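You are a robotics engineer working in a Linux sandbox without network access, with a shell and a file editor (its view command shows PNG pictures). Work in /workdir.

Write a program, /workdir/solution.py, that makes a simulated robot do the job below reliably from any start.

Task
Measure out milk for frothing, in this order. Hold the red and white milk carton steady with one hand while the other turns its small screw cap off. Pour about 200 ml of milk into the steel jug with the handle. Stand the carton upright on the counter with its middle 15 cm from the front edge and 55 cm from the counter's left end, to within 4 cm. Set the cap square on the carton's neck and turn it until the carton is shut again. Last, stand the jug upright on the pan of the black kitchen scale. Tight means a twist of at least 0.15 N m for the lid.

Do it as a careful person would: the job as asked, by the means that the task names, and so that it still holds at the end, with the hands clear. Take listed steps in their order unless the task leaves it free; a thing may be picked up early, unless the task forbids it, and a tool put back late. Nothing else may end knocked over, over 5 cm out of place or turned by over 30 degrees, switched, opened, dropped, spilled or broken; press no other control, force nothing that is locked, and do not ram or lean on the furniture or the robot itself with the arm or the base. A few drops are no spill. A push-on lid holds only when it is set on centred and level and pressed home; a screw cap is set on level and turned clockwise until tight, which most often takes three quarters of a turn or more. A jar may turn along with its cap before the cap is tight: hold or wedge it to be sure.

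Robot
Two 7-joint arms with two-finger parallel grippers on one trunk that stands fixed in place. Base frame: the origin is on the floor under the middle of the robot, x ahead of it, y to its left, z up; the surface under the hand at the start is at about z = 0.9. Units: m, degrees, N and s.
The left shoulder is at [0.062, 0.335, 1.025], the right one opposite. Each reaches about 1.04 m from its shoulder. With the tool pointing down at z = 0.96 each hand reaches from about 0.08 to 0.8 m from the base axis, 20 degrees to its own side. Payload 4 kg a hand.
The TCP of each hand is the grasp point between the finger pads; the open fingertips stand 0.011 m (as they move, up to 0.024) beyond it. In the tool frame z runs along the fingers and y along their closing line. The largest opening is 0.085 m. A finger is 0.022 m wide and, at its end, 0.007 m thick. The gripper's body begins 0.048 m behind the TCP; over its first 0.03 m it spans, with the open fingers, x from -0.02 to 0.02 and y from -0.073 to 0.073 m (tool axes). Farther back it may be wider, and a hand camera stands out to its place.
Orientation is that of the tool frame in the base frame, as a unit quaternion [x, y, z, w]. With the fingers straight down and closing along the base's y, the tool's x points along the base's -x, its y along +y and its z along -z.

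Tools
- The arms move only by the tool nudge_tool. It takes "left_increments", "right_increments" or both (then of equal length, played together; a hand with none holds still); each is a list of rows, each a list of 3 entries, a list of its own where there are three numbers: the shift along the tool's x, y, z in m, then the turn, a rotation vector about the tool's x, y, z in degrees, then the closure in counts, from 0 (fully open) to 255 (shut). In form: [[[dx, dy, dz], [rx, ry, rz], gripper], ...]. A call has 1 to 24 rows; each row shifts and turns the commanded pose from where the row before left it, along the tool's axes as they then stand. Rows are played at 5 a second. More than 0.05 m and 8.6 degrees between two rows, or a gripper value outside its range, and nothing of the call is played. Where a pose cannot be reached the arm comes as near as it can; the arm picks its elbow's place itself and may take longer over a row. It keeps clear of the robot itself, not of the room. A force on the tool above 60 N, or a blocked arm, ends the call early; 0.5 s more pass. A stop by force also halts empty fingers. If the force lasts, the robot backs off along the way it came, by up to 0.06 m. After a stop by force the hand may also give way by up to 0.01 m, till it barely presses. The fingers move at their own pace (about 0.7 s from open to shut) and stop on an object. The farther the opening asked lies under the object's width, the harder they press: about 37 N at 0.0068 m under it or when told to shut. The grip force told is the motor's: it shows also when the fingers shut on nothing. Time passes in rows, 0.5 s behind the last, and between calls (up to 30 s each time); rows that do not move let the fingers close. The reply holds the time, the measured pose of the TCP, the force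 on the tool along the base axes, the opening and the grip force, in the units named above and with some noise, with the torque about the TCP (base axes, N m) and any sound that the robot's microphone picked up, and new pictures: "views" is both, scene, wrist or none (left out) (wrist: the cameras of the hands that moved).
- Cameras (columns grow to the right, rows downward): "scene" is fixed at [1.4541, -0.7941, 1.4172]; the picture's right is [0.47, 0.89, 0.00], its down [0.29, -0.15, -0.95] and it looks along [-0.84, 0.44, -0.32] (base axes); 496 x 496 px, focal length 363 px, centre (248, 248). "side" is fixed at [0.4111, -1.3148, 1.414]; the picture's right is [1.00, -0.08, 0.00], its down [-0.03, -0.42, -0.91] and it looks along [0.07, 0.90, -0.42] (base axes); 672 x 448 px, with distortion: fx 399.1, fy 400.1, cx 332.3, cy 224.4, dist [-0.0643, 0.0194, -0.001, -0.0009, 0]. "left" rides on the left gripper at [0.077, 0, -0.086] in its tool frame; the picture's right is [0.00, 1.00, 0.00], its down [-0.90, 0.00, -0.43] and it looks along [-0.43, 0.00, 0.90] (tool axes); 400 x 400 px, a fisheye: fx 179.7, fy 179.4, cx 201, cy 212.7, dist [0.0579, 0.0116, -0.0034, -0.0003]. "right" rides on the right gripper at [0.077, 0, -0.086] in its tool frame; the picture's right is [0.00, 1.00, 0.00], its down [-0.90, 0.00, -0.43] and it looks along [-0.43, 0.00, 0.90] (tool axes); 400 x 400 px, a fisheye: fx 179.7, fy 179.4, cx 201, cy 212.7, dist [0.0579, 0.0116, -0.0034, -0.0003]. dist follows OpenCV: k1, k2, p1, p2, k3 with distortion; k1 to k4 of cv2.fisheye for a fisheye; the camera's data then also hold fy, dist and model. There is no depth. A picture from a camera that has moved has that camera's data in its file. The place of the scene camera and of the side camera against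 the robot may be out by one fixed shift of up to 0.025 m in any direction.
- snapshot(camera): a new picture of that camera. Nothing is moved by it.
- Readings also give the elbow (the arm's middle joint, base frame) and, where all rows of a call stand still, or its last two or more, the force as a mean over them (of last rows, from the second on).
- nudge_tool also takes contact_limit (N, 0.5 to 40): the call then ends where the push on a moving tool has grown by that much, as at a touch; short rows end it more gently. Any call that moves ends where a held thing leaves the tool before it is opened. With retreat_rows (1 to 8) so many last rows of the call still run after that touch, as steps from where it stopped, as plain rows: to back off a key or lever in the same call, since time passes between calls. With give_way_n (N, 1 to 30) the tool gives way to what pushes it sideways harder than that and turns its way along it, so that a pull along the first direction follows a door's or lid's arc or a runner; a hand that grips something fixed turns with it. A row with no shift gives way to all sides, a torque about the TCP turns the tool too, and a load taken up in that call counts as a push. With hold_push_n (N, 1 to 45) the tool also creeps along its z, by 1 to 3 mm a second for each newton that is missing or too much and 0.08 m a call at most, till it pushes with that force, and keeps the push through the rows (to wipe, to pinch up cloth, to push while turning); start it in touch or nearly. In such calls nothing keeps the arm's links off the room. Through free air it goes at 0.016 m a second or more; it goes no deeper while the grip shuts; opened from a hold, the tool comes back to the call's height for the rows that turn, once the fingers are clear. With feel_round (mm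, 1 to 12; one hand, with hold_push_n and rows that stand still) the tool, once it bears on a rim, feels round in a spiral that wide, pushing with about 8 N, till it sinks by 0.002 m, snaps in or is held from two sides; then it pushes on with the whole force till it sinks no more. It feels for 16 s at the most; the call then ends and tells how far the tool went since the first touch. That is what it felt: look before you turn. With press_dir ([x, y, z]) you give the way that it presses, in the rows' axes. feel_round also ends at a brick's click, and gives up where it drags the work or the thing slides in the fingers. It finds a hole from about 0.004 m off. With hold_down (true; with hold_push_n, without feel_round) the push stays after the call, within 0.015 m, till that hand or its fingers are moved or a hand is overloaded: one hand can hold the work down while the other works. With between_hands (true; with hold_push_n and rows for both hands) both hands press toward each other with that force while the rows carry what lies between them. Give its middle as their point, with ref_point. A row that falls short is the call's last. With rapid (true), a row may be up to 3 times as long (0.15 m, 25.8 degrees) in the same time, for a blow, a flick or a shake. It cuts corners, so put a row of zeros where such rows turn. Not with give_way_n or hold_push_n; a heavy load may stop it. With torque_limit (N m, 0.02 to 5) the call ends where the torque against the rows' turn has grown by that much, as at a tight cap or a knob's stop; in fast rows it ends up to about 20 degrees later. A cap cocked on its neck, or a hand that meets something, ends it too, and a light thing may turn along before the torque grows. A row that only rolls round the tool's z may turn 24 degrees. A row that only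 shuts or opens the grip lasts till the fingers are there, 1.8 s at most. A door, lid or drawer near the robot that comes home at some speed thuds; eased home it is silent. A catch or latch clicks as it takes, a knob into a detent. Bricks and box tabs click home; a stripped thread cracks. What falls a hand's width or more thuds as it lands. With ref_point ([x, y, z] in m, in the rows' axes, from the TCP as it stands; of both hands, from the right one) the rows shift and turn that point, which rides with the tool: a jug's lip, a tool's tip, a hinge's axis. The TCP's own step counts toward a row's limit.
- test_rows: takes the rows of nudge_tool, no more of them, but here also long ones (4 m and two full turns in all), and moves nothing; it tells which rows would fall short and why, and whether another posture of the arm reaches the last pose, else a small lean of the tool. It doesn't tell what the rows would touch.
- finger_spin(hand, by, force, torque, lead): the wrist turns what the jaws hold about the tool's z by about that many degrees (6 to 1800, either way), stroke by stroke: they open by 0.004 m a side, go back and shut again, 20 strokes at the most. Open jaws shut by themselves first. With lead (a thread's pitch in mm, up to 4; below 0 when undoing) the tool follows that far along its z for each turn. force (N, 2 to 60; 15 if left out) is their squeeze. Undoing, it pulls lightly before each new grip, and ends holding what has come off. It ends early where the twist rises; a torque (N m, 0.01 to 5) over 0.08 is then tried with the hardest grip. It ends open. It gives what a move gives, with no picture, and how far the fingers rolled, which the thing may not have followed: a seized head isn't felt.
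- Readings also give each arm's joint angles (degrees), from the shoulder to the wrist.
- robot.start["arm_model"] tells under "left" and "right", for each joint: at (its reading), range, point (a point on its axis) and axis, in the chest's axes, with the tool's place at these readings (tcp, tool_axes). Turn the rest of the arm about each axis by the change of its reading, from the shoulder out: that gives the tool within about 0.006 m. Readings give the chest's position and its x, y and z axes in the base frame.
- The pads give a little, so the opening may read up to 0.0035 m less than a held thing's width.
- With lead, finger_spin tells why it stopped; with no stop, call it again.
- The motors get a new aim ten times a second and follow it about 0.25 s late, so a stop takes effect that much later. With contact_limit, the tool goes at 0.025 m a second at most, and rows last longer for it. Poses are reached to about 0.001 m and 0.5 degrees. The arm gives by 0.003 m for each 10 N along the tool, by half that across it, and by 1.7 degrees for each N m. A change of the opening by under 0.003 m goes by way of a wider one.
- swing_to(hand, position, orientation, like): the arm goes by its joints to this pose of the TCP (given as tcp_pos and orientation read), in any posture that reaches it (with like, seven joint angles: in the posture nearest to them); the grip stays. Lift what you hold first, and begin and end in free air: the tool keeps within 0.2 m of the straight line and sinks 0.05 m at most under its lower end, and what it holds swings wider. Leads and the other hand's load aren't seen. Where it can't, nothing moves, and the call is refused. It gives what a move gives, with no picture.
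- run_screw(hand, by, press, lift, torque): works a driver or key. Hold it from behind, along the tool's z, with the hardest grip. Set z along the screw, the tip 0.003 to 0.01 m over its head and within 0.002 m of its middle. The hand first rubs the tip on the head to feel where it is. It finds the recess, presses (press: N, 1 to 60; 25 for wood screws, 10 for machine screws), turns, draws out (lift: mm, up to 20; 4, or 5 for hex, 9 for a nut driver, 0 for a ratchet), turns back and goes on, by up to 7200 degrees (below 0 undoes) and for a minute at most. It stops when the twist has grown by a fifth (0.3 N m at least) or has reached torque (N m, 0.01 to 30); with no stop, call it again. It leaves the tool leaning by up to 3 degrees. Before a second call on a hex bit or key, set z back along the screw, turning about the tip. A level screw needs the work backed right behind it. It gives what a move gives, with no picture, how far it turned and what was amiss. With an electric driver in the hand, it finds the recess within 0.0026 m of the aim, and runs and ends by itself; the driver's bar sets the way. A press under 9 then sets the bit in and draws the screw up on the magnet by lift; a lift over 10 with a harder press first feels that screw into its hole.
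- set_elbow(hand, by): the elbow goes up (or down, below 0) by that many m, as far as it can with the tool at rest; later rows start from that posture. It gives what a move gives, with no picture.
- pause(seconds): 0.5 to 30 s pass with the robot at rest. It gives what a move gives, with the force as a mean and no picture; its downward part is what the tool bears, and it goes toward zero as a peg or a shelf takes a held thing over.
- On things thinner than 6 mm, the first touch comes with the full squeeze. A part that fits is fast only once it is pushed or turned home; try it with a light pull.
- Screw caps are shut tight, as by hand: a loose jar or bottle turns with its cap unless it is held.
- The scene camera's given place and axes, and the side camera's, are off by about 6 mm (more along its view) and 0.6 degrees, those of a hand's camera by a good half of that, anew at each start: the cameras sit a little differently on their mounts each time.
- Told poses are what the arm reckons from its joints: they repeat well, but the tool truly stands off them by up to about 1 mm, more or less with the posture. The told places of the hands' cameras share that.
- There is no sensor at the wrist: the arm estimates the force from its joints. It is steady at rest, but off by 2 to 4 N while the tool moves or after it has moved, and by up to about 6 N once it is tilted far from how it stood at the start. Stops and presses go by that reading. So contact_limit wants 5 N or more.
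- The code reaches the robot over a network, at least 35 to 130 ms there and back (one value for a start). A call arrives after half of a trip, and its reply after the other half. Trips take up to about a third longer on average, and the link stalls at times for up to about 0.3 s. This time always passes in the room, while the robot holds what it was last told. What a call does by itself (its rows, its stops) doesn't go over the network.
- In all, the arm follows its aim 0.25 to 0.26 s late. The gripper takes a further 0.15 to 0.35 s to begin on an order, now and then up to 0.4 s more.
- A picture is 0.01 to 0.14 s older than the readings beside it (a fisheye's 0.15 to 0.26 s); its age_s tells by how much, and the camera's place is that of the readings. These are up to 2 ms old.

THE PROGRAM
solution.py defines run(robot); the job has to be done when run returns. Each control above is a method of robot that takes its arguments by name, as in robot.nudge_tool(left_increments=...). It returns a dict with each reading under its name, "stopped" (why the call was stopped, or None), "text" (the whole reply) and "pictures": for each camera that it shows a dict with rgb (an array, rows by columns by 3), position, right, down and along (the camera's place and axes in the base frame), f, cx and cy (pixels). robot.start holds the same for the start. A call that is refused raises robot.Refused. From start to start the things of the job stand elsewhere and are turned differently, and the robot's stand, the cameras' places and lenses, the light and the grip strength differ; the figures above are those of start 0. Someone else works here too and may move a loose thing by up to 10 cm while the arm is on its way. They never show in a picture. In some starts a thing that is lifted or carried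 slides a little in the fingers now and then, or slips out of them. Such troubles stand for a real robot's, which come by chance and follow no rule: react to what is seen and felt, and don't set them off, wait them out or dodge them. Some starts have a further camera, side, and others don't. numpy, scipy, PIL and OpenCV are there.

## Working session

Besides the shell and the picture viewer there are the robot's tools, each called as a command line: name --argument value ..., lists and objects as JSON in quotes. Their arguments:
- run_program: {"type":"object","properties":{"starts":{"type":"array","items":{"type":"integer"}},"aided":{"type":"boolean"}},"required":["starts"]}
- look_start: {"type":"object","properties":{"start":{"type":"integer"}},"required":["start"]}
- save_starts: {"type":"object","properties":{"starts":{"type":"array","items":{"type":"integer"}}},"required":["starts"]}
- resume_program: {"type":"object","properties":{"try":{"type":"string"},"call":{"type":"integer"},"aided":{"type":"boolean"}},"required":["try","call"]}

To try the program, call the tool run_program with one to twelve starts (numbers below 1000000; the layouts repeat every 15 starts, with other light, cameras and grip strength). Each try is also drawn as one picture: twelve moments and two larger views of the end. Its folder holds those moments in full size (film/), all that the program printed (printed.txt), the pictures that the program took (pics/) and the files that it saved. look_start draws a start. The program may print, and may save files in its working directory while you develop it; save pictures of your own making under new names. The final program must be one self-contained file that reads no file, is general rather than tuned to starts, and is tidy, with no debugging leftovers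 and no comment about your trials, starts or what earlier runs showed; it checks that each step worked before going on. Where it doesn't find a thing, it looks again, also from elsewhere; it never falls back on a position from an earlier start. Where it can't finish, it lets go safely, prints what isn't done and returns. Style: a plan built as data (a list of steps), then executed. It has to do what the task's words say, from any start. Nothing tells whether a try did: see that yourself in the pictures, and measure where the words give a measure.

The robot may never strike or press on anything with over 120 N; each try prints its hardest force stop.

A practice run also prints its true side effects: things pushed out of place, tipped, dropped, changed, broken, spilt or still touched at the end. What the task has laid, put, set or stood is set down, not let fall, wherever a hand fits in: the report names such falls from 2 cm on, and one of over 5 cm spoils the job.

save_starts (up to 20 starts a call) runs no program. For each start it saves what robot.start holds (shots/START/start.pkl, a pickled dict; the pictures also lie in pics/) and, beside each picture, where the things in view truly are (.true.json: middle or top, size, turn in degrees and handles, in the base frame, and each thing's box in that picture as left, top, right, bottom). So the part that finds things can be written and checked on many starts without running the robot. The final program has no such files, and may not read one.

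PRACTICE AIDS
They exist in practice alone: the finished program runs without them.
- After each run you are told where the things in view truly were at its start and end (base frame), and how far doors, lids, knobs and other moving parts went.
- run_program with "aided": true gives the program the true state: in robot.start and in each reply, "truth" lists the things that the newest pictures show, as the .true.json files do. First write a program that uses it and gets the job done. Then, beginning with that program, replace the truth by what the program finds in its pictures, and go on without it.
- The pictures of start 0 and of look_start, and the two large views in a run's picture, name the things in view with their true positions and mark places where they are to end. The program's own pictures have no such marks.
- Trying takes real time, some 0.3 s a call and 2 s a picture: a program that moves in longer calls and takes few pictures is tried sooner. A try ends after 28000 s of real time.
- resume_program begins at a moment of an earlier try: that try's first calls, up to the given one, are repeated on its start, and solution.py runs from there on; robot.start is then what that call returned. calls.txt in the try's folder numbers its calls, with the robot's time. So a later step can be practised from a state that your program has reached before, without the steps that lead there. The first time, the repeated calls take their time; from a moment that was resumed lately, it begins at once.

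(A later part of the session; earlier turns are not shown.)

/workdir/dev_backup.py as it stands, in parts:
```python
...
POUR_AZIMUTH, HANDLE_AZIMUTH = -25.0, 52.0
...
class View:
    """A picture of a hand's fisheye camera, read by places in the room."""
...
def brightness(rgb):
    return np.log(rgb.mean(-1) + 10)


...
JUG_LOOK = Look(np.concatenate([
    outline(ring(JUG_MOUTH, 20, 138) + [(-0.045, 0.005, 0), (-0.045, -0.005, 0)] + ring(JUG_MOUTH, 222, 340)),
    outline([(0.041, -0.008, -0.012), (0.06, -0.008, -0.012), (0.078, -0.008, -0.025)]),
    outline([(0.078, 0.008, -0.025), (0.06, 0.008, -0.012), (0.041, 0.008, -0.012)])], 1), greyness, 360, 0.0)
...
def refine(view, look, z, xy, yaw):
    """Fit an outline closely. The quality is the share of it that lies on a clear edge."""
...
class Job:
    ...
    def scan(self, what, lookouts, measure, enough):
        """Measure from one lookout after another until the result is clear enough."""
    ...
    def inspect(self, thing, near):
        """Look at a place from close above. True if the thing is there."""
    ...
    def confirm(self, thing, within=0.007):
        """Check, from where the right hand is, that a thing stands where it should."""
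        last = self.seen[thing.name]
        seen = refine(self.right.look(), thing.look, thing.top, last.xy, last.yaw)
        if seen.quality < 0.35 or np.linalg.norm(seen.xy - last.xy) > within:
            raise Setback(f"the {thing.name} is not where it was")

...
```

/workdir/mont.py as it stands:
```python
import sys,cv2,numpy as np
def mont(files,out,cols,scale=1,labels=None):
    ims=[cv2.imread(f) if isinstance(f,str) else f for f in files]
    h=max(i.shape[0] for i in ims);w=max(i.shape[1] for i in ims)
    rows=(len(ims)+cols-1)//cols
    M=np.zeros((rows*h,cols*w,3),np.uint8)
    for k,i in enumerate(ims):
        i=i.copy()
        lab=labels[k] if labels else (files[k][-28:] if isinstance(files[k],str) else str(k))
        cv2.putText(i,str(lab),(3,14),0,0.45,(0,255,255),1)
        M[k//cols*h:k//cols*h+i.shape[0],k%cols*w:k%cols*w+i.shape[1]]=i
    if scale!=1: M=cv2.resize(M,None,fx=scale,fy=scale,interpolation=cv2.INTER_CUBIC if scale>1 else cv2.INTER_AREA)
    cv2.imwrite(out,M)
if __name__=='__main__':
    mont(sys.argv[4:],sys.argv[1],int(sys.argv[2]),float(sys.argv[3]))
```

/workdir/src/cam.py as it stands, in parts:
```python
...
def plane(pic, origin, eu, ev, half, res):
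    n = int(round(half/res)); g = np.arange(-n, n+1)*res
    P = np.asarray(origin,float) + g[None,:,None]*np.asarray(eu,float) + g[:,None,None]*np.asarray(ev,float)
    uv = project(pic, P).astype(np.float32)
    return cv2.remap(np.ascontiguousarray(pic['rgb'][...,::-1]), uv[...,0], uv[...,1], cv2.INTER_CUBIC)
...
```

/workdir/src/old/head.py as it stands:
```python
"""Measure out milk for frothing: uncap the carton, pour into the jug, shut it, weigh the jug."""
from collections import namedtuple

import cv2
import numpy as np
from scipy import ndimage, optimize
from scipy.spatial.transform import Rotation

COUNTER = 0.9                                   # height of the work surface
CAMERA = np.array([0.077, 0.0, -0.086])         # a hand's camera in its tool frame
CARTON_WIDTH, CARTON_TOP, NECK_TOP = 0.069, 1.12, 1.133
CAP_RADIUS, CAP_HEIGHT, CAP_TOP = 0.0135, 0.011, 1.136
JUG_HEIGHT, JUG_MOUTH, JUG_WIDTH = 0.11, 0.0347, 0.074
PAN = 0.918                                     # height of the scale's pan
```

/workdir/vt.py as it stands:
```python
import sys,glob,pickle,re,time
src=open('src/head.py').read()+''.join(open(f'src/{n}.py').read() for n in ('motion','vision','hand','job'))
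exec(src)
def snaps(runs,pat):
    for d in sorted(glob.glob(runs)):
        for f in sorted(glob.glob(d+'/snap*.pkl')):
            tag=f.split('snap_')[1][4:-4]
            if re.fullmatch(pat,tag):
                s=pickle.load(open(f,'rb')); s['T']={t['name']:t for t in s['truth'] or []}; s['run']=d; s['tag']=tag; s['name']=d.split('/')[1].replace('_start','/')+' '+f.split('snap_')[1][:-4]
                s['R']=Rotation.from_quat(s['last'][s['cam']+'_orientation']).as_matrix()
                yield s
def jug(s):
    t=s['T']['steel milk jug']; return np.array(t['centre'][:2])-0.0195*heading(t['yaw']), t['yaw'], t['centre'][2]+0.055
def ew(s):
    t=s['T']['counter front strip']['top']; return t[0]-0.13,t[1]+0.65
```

View /workdir/v/a.png

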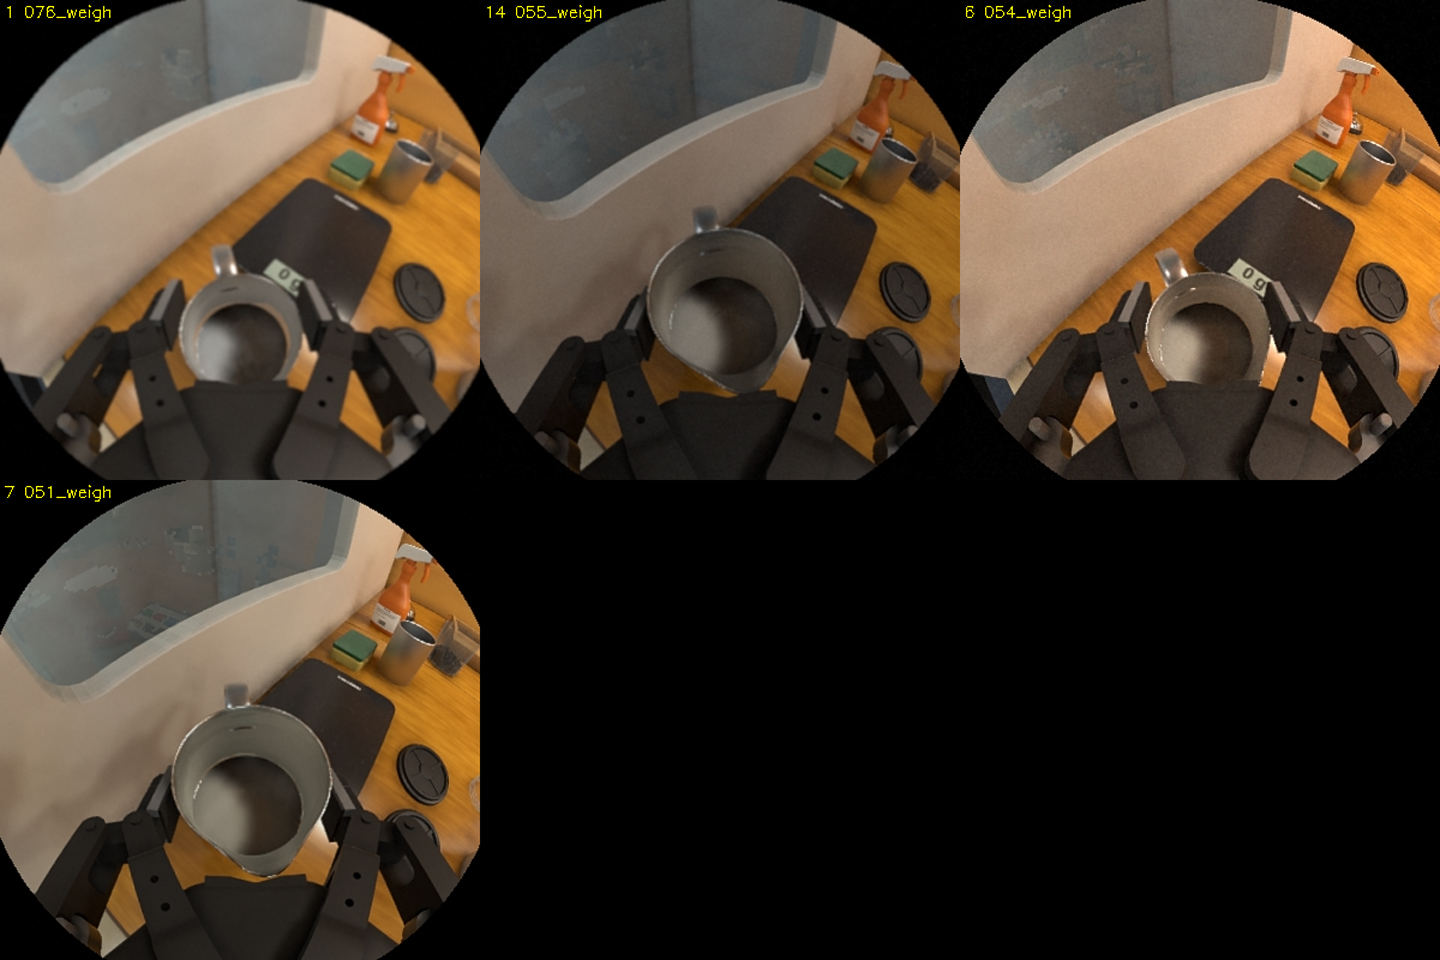

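```bash
cd /workdir && grep -E "weigh|rim_h|display|^The|While" runs/014_start6/printed.txt | tail -22 | cut -c1-230; echo; for s in 1 6 7; do echo == $s; grep -B7 -A9 "shifted in the fingers" runs/014_start$s/printed.txt | cut -c1-200; done
```

```text
The jug holds about 202 ml.
  343.6 weigh.fly r (3s) P[0.4123,-0.0166,1.2621] J[32,10,-20,60,13,90,-23] F[-0.9,-0.3,-1.5] w0.0853 g0.2  
  snap 51 weigh.scan C[0.555,-0.304,1.016]-45/0 J[0.536,-0.054,0.955]61/0 L[0.555,-0.304,1.131]-140/0
  346.0 weigh.fly r (3s) P[0.4813,-0.0969,1.1063] J[16,13,-16,83,4,69,-3] F[2.0,1.1,0.6] w0.0853 g0.1  
  snap 52 weigh.inspect C[0.555,-0.304,1.016]-45/0 J[0.536,-0.054,0.955]61/0 L[0.555,-0.304,1.131]-140/0
  350.0 weigh r (5s) P[0.4771,-0.1114,1.0257] J[15,5,2,139,-126,30,145] F[-0.7,1.9,-1.4] w0.0853 g0.1  
  snap 53 weigh.confirm C[0.555,-0.304,1.016]-45/0 J[0.536,-0.054,0.955]61/0 L[0.555,-0.304,1.131]-140/0
  353.5 weigh.feel r (4s) P[0.5214,-0.074,0.9883] J[27,17,10,134,-140,34,155] F[-0.1,-0.4,-1.9] w0.0853 g0.0  
  355.1 weigh.jaws r (3s) P[0.5216,-0.0743,0.9884] J[27,17,11,135,-141,34,156] F[-0.7,0.1,-1.4] w0.0756 g33.9  
  359.9 weigh.carry r (17s) P[0.6208,0.0979,1.0297] J[39,28,4,101,-142,10,144] F[-1.1,1.4,-7.2] w0.0701 g32.0  
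  snap 54 weigh C[0.555,-0.304,1.016]-45/0 J[0.621,0.111,0.969]68/0 L[0.555,-0.304,1.131]-140/0
    = rim_height 1.0447
  364.8 weigh.carry r (11s) P[0.8096,0.0976,1.0389] J[7,54,-44,61,-129,-19,162] F[0.1,1.3,-6.1] w0.0701 g32.7  
  366.2 weigh.feel r (4s) P[0.8111,0.0972,1.0356] J[7,55,-44,61,-128,-20,162] F[1.5,3.0,-3.1] w0.0691 g29.9  stopped in row 4 (right hand): FORCE
  366.9 weigh.settle r (2s) P[0.8107,0.0969,1.0395] J[7,55,-45,61,-128,-20,162] F[0.7,1.0,-7.3] w0.0691 g29.7  
  368.4 weigh.feel r (4s) P[0.8113,0.0974,1.0356] J[6,56,-47,61,-124,-20,160] F[2.6,0.2,-4.7] w0.0691 g29.7  stopped in row 4 (right hand): FORCE
  369.8 weigh.jaws r (3s) P[0.8113,0.0974,1.0359] J[6,56,-48,61,-124,-20,160] F[2.0,1.4,-1.2] w0.0853 g0.1  
  371.9 weigh.back_off r (3s) P[0.7527,0.0484,1.083] J[-2,45,-50,76,-124,-18,155] F[-1.2,1.6,-3.0] w0.0853 g0.0  
  snap 55 weigh.confirm C[0.555,-0.304,1.016]-45/0 J[0.811,0.11,0.973]70/0 L[0.555,-0.304,1.131]-140/0
  373.9 display r (2s) P[0.6615,0.0729,1.0344] J[28,36,-22,79,-122,-38,115] F[1.6,2.2,-2.2] w0.0853 g0.1  
  snap 56 display C[0.555,-0.304,1.016]-45/0 J[0.811,0.11,0.973]70/0 L[0.555,-0.304,1.131]-140/0
The job is done.

== 1
  146.1 capwide.fly r (6s) P[0.3984,-0.4798,1.2668] J[-27,1,4,66,-8,100,28] F[-0.1,1.2,0.8] w0.0849 g0.1  
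  snap 22 capwide C[0.494,-0.38,1.016]-136/0 J[0.537,-0.055,0.955]53/0 L[0.475,-0.539,0.905]48/0
  149.4 pour.fly r (7s) P[0.6148,-0.1475,1.2184] J[0,31,-17,39,-11,95,49] F[-0.5,-1.0,-0.6] w0.0849 g0.1  
  snap 23 pour.confirm C[0.494,-0.38,1.016]-136/0 J[0.537,-0.055,0.955]53/0 L[0.475,-0.539,0.905]48/0
  152.2 pour.carry l (6s) P[0.4807,-0.2884,1.0523] J[72,46,6,102,-37,-62,15] F[-3.4,-0.3,4.3] w0.0667 g40.6 t0.75 
  snap 24 pour.watch_slide C[0.489,-0.295,1.018]-127/2 J[0.537,-0.055,0.955]53/0 L[0.475,-0.539,0.905]48/0
    = carton_slide 0.0359 -12.1825 0.5445
While trying to pour the milk into the jug: the carton has shifted in the fingers
  snap 25 recover C[0.489,-0.296,1.018]-127/2 J[0.537,-0.055,0.955]53/0 L[0.475,-0.539,0.905]48/0
    = carton_slide 0.036 -12.418 0.5459
  153.7 recover l (3s) P[0.4781,-0.2876,1.0507] J[74,52,7,101,-37,-74,11] F[-4.4,-1.9,0.6] w0.0667 g39.6 t8.77 
  155.2 recover.feel l (4s) P[0.4805,-0.2872,1.0498] J[74,53,7,101,-36,-76,10] F[-0.8,-2.0,-2.7] w0.0667 g39.3 t10.55 stopped in row 5 (left hand): FORCE
  156.7 recover.settle l (4s) P[0.4809,-0.2859,1.0546] J[74,52,8,102,-36,-75,11] F[-1.1,0.0,-9.3] w0.0667 g40.1 t9.92 
  158.2 recover.feel l (3s) P[0.4808,-0.2882,1.0497] J[73,53,7,101,-35,-76,10] F[-1.4,0.3,-3.3] w0.0667 g39.6 t10.19 stopped in row 4 (left hand): FORCE
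  160.5 recover.jaws l (4s) P[0.4808,-0.2883,1.0476] J[73,53,7,101,-35,-76,9] F[-1.6,0.3,2.1] w0.0853 g0.0 t10.19 
  161.2 recover.jaws r (1s) P[0.6145,-0.148,1.2185] J[0,31,-17,40,-11,95,49] F[-1.6,0.6,-1.1] w0.0849 g0.1  
  164.5 recover.fly r (5s) P[0.3976,-0.4804,1.2669] J[-26,1,4,67,-8,99,28] F[-0.6,0.4,0.4] w0.0849 g0.2  
--
  202.7 hold_carton.jaws l (4s) P[0.4917,-0.2973,1.0202] J[59,52,-14,99,-34,-70,26] F[-0.2,-0.2,1.9] w0.0667 g40.3 t0.18 
  snap 32 hold_carton.grip_carton C[0.492,-0.298,1.016]-125/0 J[0.537,-0.055,0.955]53/0 L[0.475,-0.539,0.905]48/0
  206.3 pour.fly r (8s) P[0.6143,-0.1466,1.2179] J[-3,32,-28,39,-3,95,46] F[-1.2,-0.7,0.0] w0.0849 g0.1  
  snap 33 pour.confirm C[0.492,-0.298,1.016]-125/0 J[0.537,-0.055,0.955]53/0 L[0.475,-0.539,0.905]48/0
  209.3 pour.carry l (8s) P[0.4797,-0.2467,1.0448] J[61,46,-14,106,-41,-74,26] F[-2.1,0.4,-9.8] w0.0667 g40.1 t0.00 
  snap 34 pour.watch_slide C[0.479,-0.247,1.034]-120/19 J[0.537,-0.055,0.955]53/0 L[0.475,-0.539,0.905]48/0
    = carton_slide -0.0109 13.6124 0.662
While trying to pour the milk into the jug: the carton has shifted in the fingers
  snap 35 recover C[0.479,-0.247,1.033]-121/19 J[0.537,-0.055,0.955]53/0 L[0.475,-0.539,0.905]48/0
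    = carton_slide -0.0119 14.4805 0.6617
  211.3 recover l (5s) P[0.4793,-0.2456,1.0546] J[58,37,-17,102,-56,-54,41] F[-1.0,0.3,-7.2] w0.0667 g40.2 t14.38 
  213.9 recover.feel l (8s) P[0.4788,-0.2475,1.0289] J[58,40,-18,103,-54,-56,39] F[-0.8,-0.2,-3.7] w0.0667 g40.7 t14.71 stopped in row 10 (left hand): FORCE
  215.4 recover.settle l (4s) P[0.4786,-0.2467,1.0327] J[58,40,-17,103,-54,-56,39] F[-1.4,1.7,-9.9] w0.0667 g40.0 t14.60 
  216.8 recover.feel l (4s) P[0.4794,-0.2478,1.0287] J[58,40,-17,103,-53,-57,38] F[-1.1,0.4,-2.3] w0.0667 g40.5 t14.56 stopped in row 4 (left hand): FORCE
  219.1 recover.jaws l (5s) P[0.4793,-0.2479,1.0277] J[58,40,-17,103,-53,-57,38] F[-1.2,1.7,-1.0] w0.0853 g0.0 t14.48 
  219.9 recover.jaws r (1s) P[0.6145,-0.1468,1.2189] J[-3,32,-28,39,-3,95,45] F[-1.3,0.2,-0.3] w0.0849 g0.1  
  223.0 recover.fly r (5s) P[0.3979,-0.4801,1.2675] J[-36,1,-6,66,-7,100,28] F[-0.7,1.4,0.4] w0.0849 g0.0  
== 6
  185.9 pour.carry l (90s) P[0.4701,-0.1904,1.0421] J[63,44,-12,114,-46,-80,-61] F[0.5,0.3,-7.3] w0.0667 g33.5 t83.47 
  190.3 pour.tip_back l (40s) P[0.4657,-0.1974,1.0464] J[77,43,7,113,-51,-70,15] F[-0.4,-0.4,-7.3] w0.0667 g33.9 t0.33 
  snap 30 stand_carton.watch_slide C[0.466,-0.197,1.043]-25/0 J[0.536,-0.054,0.955]61/0 L[0.524,-0.543,0.905]131/0
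    = carton_slide -0.0007 0.4746 0.9726
  192.8 stand_carton.carry l (7s) P[0.5111,-0.2484,1.0445] J[69,45,8,107,-33,-62,10] F[0.6,0.5,-8.5] w0.0667 g33.1 t0.18 
  snap 31 stand_carton.watch_slide C[0.511,-0.248,1.036]-35/13 J[0.536,-0.054,0.955]61/0 L[0.524,-0.543,0.905]131/0
    = carton_slide 0.006 16.183 0.9037
While trying to stand the carton at its place: the carton has shifted in the fingers
  snap 32 recover C[0.511,-0.248,1.035]-35/13 J[0.536,-0.054,0.955]61/0 L[0.524,-0.543,0.905]131/0
    = carton_slide 0.0107 14.4279 0.8996
  194.9 recover l (4s) P[0.5099,-0.2506,1.0541] J[69,36,8,103,-42,-38,23] F[0.2,-0.4,-8.7] w0.0667 g33.4 t14.13 
  197.6 recover.feel l (7s) P[0.5109,-0.2497,1.0258] J[68,39,8,104,-40,-42,20] F[-0.1,0.0,-3.0] w0.0667 g33.5 t14.24 stopped in row 10 (left hand): FORCE
  199.2 recover.settle l (5s) P[0.5103,-0.2497,1.0299] J[68,38,8,103,-41,-40,21] F[1.6,0.4,-7.9] w0.0667 g33.6 t14.65 
  200.8 recover.feel l (5s) P[0.5115,-0.2488,1.0259] J[68,39,7,104,-39,-42,19] F[1.2,0.5,-4.2] w0.0667 g33.6 t14.17 stopped in row 4 (left hand): FORCE
  202.7 recover.jaws l (4s) P[0.511,-0.2497,1.0249] J[68,39,7,104,-39,-41,19] F[-0.2,-0.4,-1.0] w0.0853 g0.0 t14.57 
  203.5 recover.jaws r (1s) P[0.6159,-0.1498,1.2214] J[0,31,-17,39,-11,95,49] F[0.1,1.7,-2.9] w0.0853 g0.1  
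  206.7 recover.fly r (6s) P[0.3977,-0.4803,1.2673] J[-26,1,4,66,-8,100,28] F[-0.3,0.7,-0.6] w0.0853 g0.0  
== 7
  snap 32 stand_carton.watch_slide C[0.513,-0.198,1.041]-124/0 J[0.54,-0.005,0.955]48/0 L[0.523,-0.491,0.905]47/0
    = carton_slide 0.0004 -0.059 0.9927
solution.py:948: RuntimeWarning: invalid value encountered in arccos
  tilt = np.degrees(np.arccos(Rotation.from_quat(r[h + '_orientation']).as_matrix()[2, 0]))
  196.0 stand_carton.carry l (9s) P[0.552,-0.2515,1.0456] J[55,45,4,105,-8,-60,2] F[0.2,-1.3,-10.3] w0.0668 g33.2 tnan 
  snap 33 stand_carton.watch_slide C[0.554,-0.252,1.039]-135/5 J[0.54,-0.005,0.955]48/0 L[0.523,-0.491,0.905]47/0
    = carton_slide 0.0027 6.4258 0.9592
While trying to stand the carton at its place: the carton has shifted in the fingers
  snap 34 recover C[0.554,-0.252,1.039]-135/5 J[0.54,-0.005,0.955]48/0 L[0.523,-0.491,0.905]47/0
    = carton_slide 0.0023 6.5862 0.9562
  197.7 recover l (4s) P[0.5532,-0.2509,1.0555] J[52,40,-1,104,-10,-48,7] F[0.9,-4.0,-8.2] w0.0668 g32.8 t6.49 
  200.7 recover.feel l (8s) P[0.5525,-0.2516,1.0236] J[52,44,-1,105,-10,-53,6] F[-0.8,-3.9,-5.3] w0.0668 g33.0 t6.08 stopped in row 10 (left hand): FORCE
  201.5 recover.settle l (2s) P[0.5531,-0.2511,1.0258] J[52,43,-1,104,-10,-51,6] F[0.7,-3.2,-8.8] w0.0668 g32.3 t7.21 
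  202.7 recover.feel l (3s) P[0.5518,-0.2518,1.0237] J[53,44,-1,104,-11,-53,6] F[-2.0,0.2,-2.3] w0.0668 g32.8 t6.50 
  205.4 recover.jaws l (6s) P[0.5517,-0.2519,1.0226] J[53,44,-1,104,-11,-53,6] F[-0.2,-3.8,-1.7] w0.0852 g0.1 t6.50 
  206.2 recover.jaws r (3s) P[0.6167,-0.0972,1.2185] J[6,34,-18,35,-7,95,43] F[-1.2,-1.0,0.2] w0.0852 g0.1  
  209.6 recover.fly r (6s) P[0.3973,-0.4803,1.2669] J[-26,1,5,67,-8,99,28] F[-0.9,-0.2,0.1] w0.0852 g0.0  
```

```bash
cd /workdir && grep -l "left the tool" runs/*/printed.txt; python3 - <<'EOF'
import glob,pickle,numpy as np
from mont import mont
F=['runs/014_start7/snap_052_weigh.confirm.pkl','runs/014_start7/snap_054_weigh.confirm.pkl','runs/014_start6/snap_055_weigh.confirm.pkl','runs/014_start1/snap_077_weigh.scan.pkl','runs/014_start1/snap_078_weigh.inspect.pkl','runs/014_start1/snap_080_weigh.inspect.pkl']
mont([np.ascontiguousarray(pickle.load(open(f,'rb'))['pic']['rgb'][:,:,::-1]) for f in F],'v/a.png',3,1.2,[f[5:] for f in F])
EOF
```

```text
runs/012_start7/printed.txt
runs/014_start1/printed.txt
```

View /workdir/v/a.png

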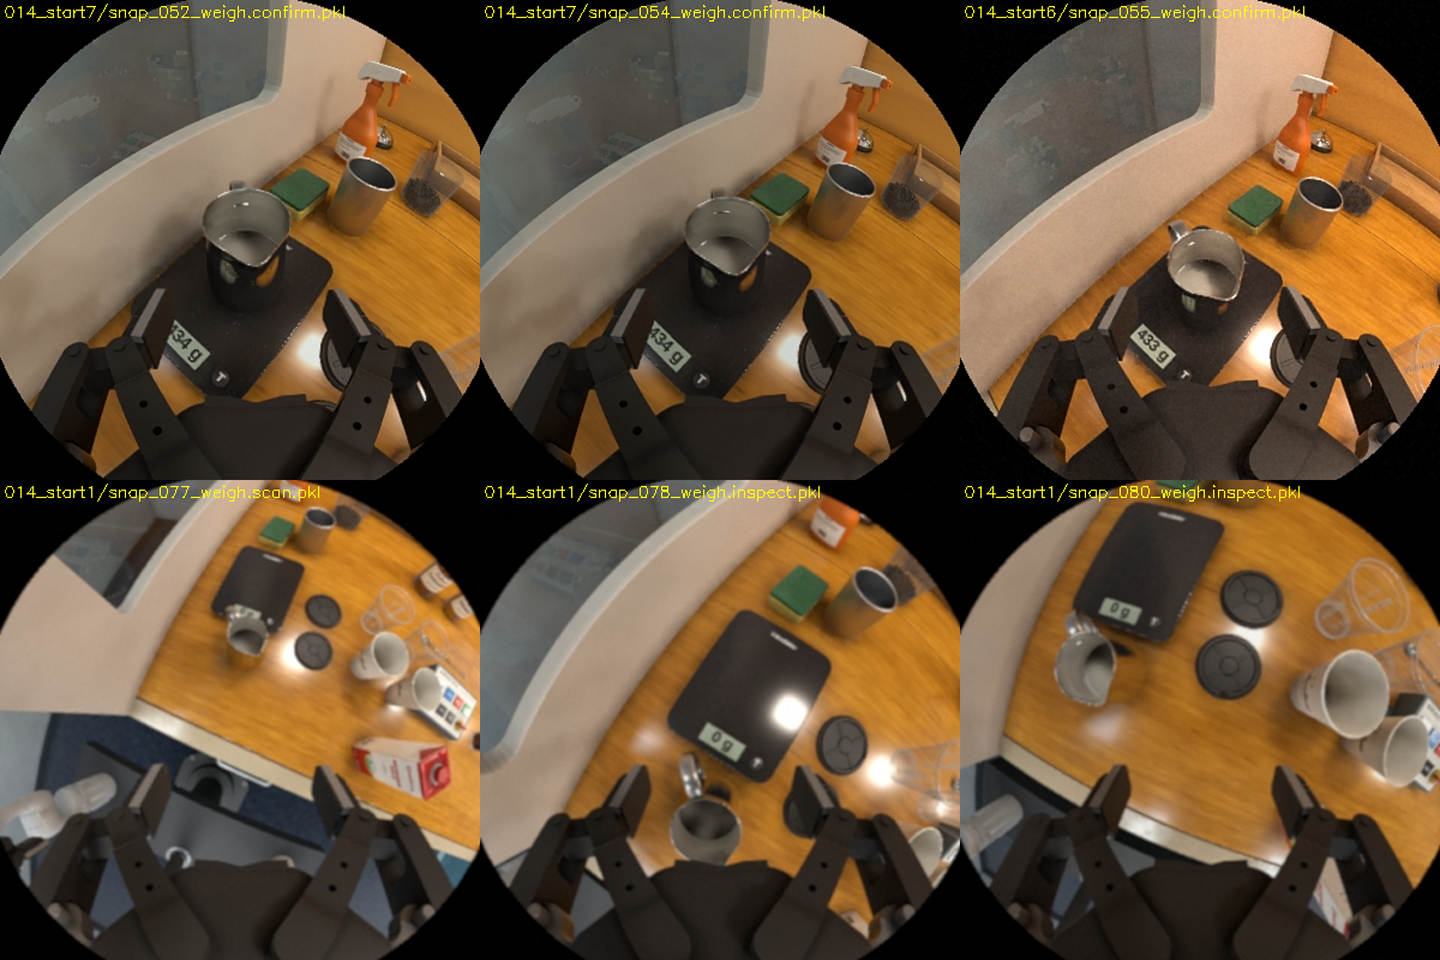

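```bash
cd /workdir && cat > t6.py <<'EOF'
import sys,glob,pickle,numpy as np
sys.path.insert(0,'src')
from cam import *
from mont import mont
ims=[];labs=[]
for d in sorted(glob.glob(sys.argv[1])):
    for f in glob.glob(d+f'/snap*_display.pkl'):
        s=pickle.load(open(f,'rb'))
        T={t['name']:t for t in s['truth']}
        S=np.array(T['kitchen scale pan']['top'])
        lv=[l.split()[4] for l in open(d+'/printed.txt') if l.startswith('The jug holds')]
        ims.append(plane(s['pic'],S+[-0.095,0,0],[0,-1,0],[-1,0,0],0.08,0.0005)[80:240]); labs.append(d[5:]+' '+' '.join(lv))
mont(ims,'v/a.png',4,1,labs)
EOF
python3 t6.py 'runs/01[2-4]*'; for d in runs/01[234]_*; do echo $d $(grep -E "^The jug|milk_level" $d/printed.txt | cut -c1-60 | tr '\n' ' ') $(grep -oE " t8[0-9]\.[0-9]+" $d/printed.txt | sort | tail -1); done
```

```text
runs/012_start10
runs/012_start11
runs/012_start12
runs/012_start14
runs/012_start15
runs/012_start17
runs/012_start24
runs/012_start6
runs/012_start7
runs/012_start8
runs/013_start1
runs/013_start10 t89.80
runs/013_start11
runs/013_start14 t89.90
runs/013_start6 t89.79
runs/013_start7
runs/014_start1 = milk_level 0.9447 0.0359 The jug holds about 203 ml. t89.95
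runs/014_start10 t89.80
runs/014_start11 = milk_level 0.9472 0.0523 The jug holds about 215 ml. t89.90
runs/014_start14 = milk_level 0.945 0.0416 The jug holds about 205 ml. t89.85
runs/014_start6 = milk_level 0.9444 0.0443 The jug holds about 202 ml. t89.89
runs/014_start7 = milk_level 0.946 0.047 The jug holds about 210 ml. t89.90
```

View /workdir/v/a.png

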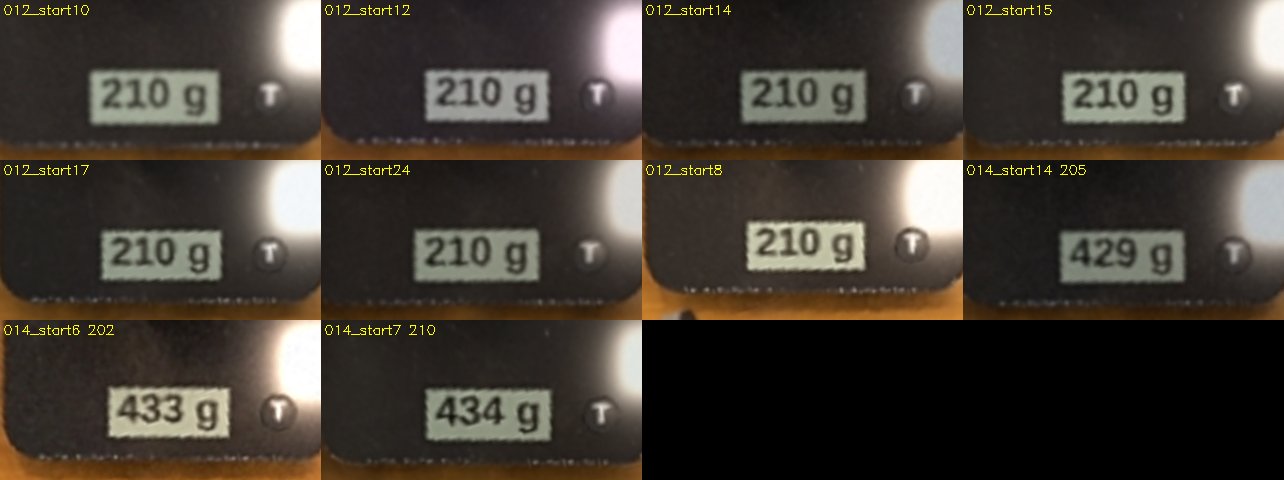

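```bash
cd /workdir && grep -A1 "weigh.inspect" runs/014_start1/printed.txt | grep locate; cat > t18.py <<'EOF'
from vt import *
pale=lambda rgb: np.clip(rgb.mean(-1)/200,0,1)
L2=JUG_LOOK._replace(feature=pale)
L3=JUG_LOOK._replace(feature=lambda rgb: 0.5*brightness(rgb))
for s in snaps('runs/01[24]*','weigh.confirm|scaleA'):
    if 'steel milk jug' not in s['T']: continue
    xy,yaw,top=jug(s)
    if top<1.02: continue
    v=View(s['pic'], s['R']@s.get('cal',np.zeros(3)))
    out=[]
    for L in (JUG_LOOK,L2,L3):
        for d in ([0,0],[0.004,-0.003],[0.03,0],[0,0.035]):
            r=refine(v,L,1.028,xy+d,HANDLE_AZIMUTH); out.append(f'{r.quality:.2f}/{np.linalg.norm(r.xy-xy)*1000:.0f}')
        out.append('|')
    print(s['name'],' '.join(out))
EOF
python3 t18.py; grep -B6 -A4 "left the tool" runs/012_start7/printed.txt | cut -c1-220
```

```text
    = locate [ 0.525  -0.0678] 52.0737 1.048 0.8866
    = locate [0.6833 0.0715] 138.0321 1.0033 0.3918
    = locate [ 0.6527 -0.0749] 21.3028 0.8869 0.6392
    = locate [ 0.6531 -0.0863] 21.7018 0.88 0.5979
    = locate [ 0.6524 -0.0699] -9.5412 0.8825 0.6082
    = locate [0.6833 0.0714] 138.0022 1.006 0.3608
    = locate [ 0.6525 -0.0758] -9.0507 0.8845 0.6082
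    = locate [ 0.6528 -0.0859] 21.5158 0.8854 0.6082
    = locate [ 0.6527 -0.0705] -9.5237 0.8858 0.5979
    = locate [0.6829 0.071 ] 138.4125 0.9968 0.3814
    = locate [ 0.6531 -0.0747] -9.1619 0.8835 0.5876
    = locate [ 0.653 -0.086] 21.5067 0.8843 0.5979
    = locate [ 0.6524 -0.0696] -9.6272 0.88 0.6392
014/14 056_weigh.confirm 0.31/2 0.37/3 0.13/32 0.01/53 | 0.37/0 0.37/0 0.02/35 0.09/20 | 0.38/1 0.38/1 0.08/30 0.07/16 |
014/6 055_weigh.confirm 0.29/1 0.30/1 0.18/19 0.11/52 | 0.47/1 0.63/1 0.15/31 0.15/21 | 0.41/1 0.67/0 0.19/32 0.11/25 |
014/7 052_weigh.confirm 0.29/0 0.30/0 0.13/32 0.01/46 | 0.42/2 0.35/1 0.01/41 0.06/9 | 0.42/1 0.40/1 0.11/48 0.04/52 |
014/7 054_weigh.confirm 0.32/1 0.33/1 0.10/31 0.02/57 | 0.39/1 0.15/10 0.00/44 0.08/5 | 0.41/1 0.27/3 0.00/41 0.13/4 |
014/7 056_weigh.confirm 0.40/2 0.31/3 0.12/31 0.03/51 | 0.39/4 0.31/2 0.08/26 0.10/26 | 0.35/5 0.37/4 0.01/42 0.03/29 |
  . snap 28 j_ready (25s) {'milk carton': ([0.485, -0.183, 0.934], -136.0, 90), 'steel milk jug': ([0.538, -0.004, 0.955], 52.0, 0)}
  . 230.0 nudge r (59s) P[0.5261, -0.0194, 0.9974] J[42, 18, 17, 129, -148, 29, 154] F[0.4, -1.4, 0.2] w0.0848 g0.2 head pan, tilt: [-7.5, 51.4]
  . 231.7 nudge r (27s) P[0.526, -0.0195, 0.9975] J[42, 18, 17, 130, -148, 29, 154] F[0.7, -1.2, 0.1] w0.0732 g32.2 head pan, tilt: [-7.5, 51.4]
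touch False 0.0732
  . 234.2 nudge r (59s) P[0.5262, -0.0184, 1.0295] J[41, 14, 16, 127, -143, 24, 150] F[3.2, 1.2, 0.8] w0.0576 g25.8 head pan, tilt: [-7.5, 51.4]
  . snap 29 j_up (28s) {'milk carton': ([0.485, -0.183, 0.934], -136.0, 90), 'steel milk jug': ([0.559, 0.013, 0.959], 42.0, 14)}
  . 235.1 nudge r (10s) P[0.5259, -0.0188, 1.0242] J[41, 14, 16, 128, -143, 24, 150] F[-0.8, -1.2, -0.3] w0.0 g26.2 head pan, tilt: [-7.5, 51.4] | stopped in row 1 (right hand): the held thing left the tool; the commande
Traceback (most recent call last):
  File "solution.py", line 205, in run
    try: job(robot)
         ~~~^^^^^^^
  File "solution.py", line 325, in job
    R.go(pose([S[0]-0.17,S[1]-0.04],1.027,az,58), step=0.015); snap('scale')
    ~~~~^^^^^^^^^^^^^^^^^^^^^^^^^^^^^^^^^^^^^^^^^^^^^^^^^^^^^
  File "solution.py", line 155, in go
    raise Unfinished(f"the {self.side} hand was held up: {stopped}")
<run_path>.Unfinished: the right hand was held up: stopped in row 1 (right hand): the held thing left the tool; the commanded pose is now the measured one

                                                                                                                                                                                                                            
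```

```bash
cd /workdir && tail -22 runs/014_start10/printed.txt | cut -c1-330; cat t17.py
```

```text
  46.3 stage_carton.feel r (7s) P[0.4943,-0.3788,1.0941] J[-14,18,-11,77,3,86,48] F[0.2,0.8,-7.5] w0.0663 g43.4  stopped in row 8 (right hand): FORCE
  47.5 stage_carton.jaws r (3s) P[0.4944,-0.3789,1.0944] J[-14,18,-11,77,3,86,49] F[0.3,0.6,0.1] w0.0849 g0.0  
  48.9 stage_carton.back_off r (2s) P[0.4936,-0.3785,1.1842] J[-13,18,-11,59,4,103,49] F[0.5,1.0,-1.2] w0.0849 g0.0  
  50.9 stage_carton.fly r (3s) P[0.418,-0.3789,1.1842] J[-12,7,-4,74,0,99,7] F[-0.4,1.6,-0.2] w0.0849 g0.0  
  snap 10 stage_carton.inspect C[0.494,-0.379,1.016]45/0 J[0.43,0.056,0.955]-103/0 L[0.494,-0.379,1.131]45/0
    = locate [ 0.4943 -0.3787] 44.9285 1.0021 1.0
  54.1 stage_jug.fly r (4s) P[0.4141,-0.016,1.2594] J[26,11,-29,60,16,90,-25] F[-0.4,0.5,-1.5] w0.0849 g0.0  
  snap 11 stage_jug.find C[0.494,-0.379,1.016]45/0 J[0.43,0.056,0.955]-103/0 L[0.494,-0.379,1.131]45/0
  56.0 stage_jug.fly r (3s) P[0.3995,0.0359,1.1076] J[24,17,-32,79,11,71,-8] F[-1.2,0.9,-0.2] w0.0849 g0.1  
  snap 12 stage_jug.inspect C[0.494,-0.379,1.016]45/0 J[0.43,0.056,0.955]-103/0 L[0.494,-0.379,1.131]45/0
    = locate [0.4338 0.0725] -102.8049 0.9979 0.8247
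  61.7 stage_jug.shift r (9s) P[0.4341,0.073,1.0649] J[47,34,0,56,0,90,-150] F[-0.7,0.4,-0.7] w0.0849 g0.0  
  62.5 stage_jug.shift r (2s) P[0.4337,0.0728,1.0508] J[47,34,0,59,0,87,-150] F[-0.1,0.4,0.0] w0.0849 g0.1  
  snap 13 stage_jug.confirm C[0.494,-0.379,1.016]45/0 J[0.48,-0.011,0.955]-104/0
While trying to stand the jug ready: the jug is not where it was
  63.4 recover.jaws r (1s) P[0.4336,0.0728,1.0505] J[47,34,0,59,0,87,-150] F[-0.5,0.9,-0.5] w0.0849 g0.1  
  64.6 recover.back_off r (2s) P[0.4342,0.0721,1.1098] J[47,35,1,46,0,99,-150] F[0.3,0.5,-1.4] w0.0849 g0.1  
  65.9 recover r (2s) P[0.4334,0.0717,1.1837] J[47,40,1,23,-1,117,-150] F[0.6,-0.4,-0.7] w0.0849 g0.1  right hand out of reach, approached as far as the arm can: row 2 (row 2: joint 6 at its end (1 is at the shoulder); short by 0.006 m and 0.0 degrees)
While letting go: the right hand was held up: it falls short
Not done: stand the jug ready; hold the carton steady; turn the cap off; capwide; pour the milk into the jug; stand the carton at its place; check the amount of milk; screw the cap on tight; leave the carton standing; stand the jug on the scale; display
real 125.68741774559021
                                                                                                                                                                                                                                                                                                                                          
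# kinematic dry run of the left path and the right's transits
from vt import *
st=pickle.load(open('shots/0/start.pkl','rb'))
class Rb: start=st
job=Job(Rb); L,R=job.left,job.right
bad=0
for e in (0.35,0.4):
  for w in (0.25,0.3,0.35):
    job.edge,job.end=e,w
    for dc in ((0.14,0.63),(0.125,0.65),(0.175,0.65),(0.175,0.54),(0.125,0.54)):
      for az in (-55,-45,-35):
        for dj in ((0,0),(.015,0),(-.015,0),(0,.015),(0,-.015)):
          for down in (0,0.025):
            job.seen['jug']=Seen(np.array([0.525,w-0.32])+dj,52,1,1); job.slide=Slide(down,0,1)
            g=pose(job.spot(*dc),HOLD_Z,az,90); L.aim=raised(shifted(g,[0,0,-.15]),.12)
            P=[job.tipped(*s) for s in POUR_PATH]+[job.tipped(86,*POUR_PATH[-1][1:])]
            G=pose(job.spot(.15,.55),HOLD_Z,-45,90)
            stops=[shifted(g,[0,0,-.065]),g,raised(g,.025),*P,*P[::-1],raised(G,.025),G,shifted(G,[0,0,-.065]),raised(shifted(G,[0,0,-.11]),.14)]
            if (dj!=(0,0) or down) and (az!=-45 or dc!=(0.14,0.63)): continue
            if L.arm.follow(LEFT_HOLD_POSTURE,[L.aim]+L.route(stops,0.1,30)) is None: print('left fails',e,w,dc,az,dj,down)
    job.seen['jug']=Seen(np.array([0.525,w-0.32]),52,1,1); job.slide=Slide(0,0,1)
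    g=pose(job.tipped(*POUR_PATH[0]),HOLD_Z,-25,90); L.aim=g
    print(e,w,'release at pour start',L.arm.follow([74,45,2,113,-50,-74,16],[g]+L.route([shifted(g,[0,0,-.065]),raised(shifted(g,[0,0,-.11]),.14)],.1,30)))
    for jx in (.06,.175):
      for jy in (.13,.37):
        j=job.spot(jx,jy); R.aim=lookout(0); c=eye(j,1.21,bearing(RIGHT_SHOULDER,j),np.interp(np.linalg.norm(j-RIGHT_SHOULDER),[.66,.78],[15,32]))
        if R.arm.follow(RIGHT_POSTURE,[R.aim]+R.route([overhead(c),c,overhead(c),lookout(.06),lookout(-.6),lookout(-.18)],.1,30)) is None: print('right fails',e,w,jx,jy)
```

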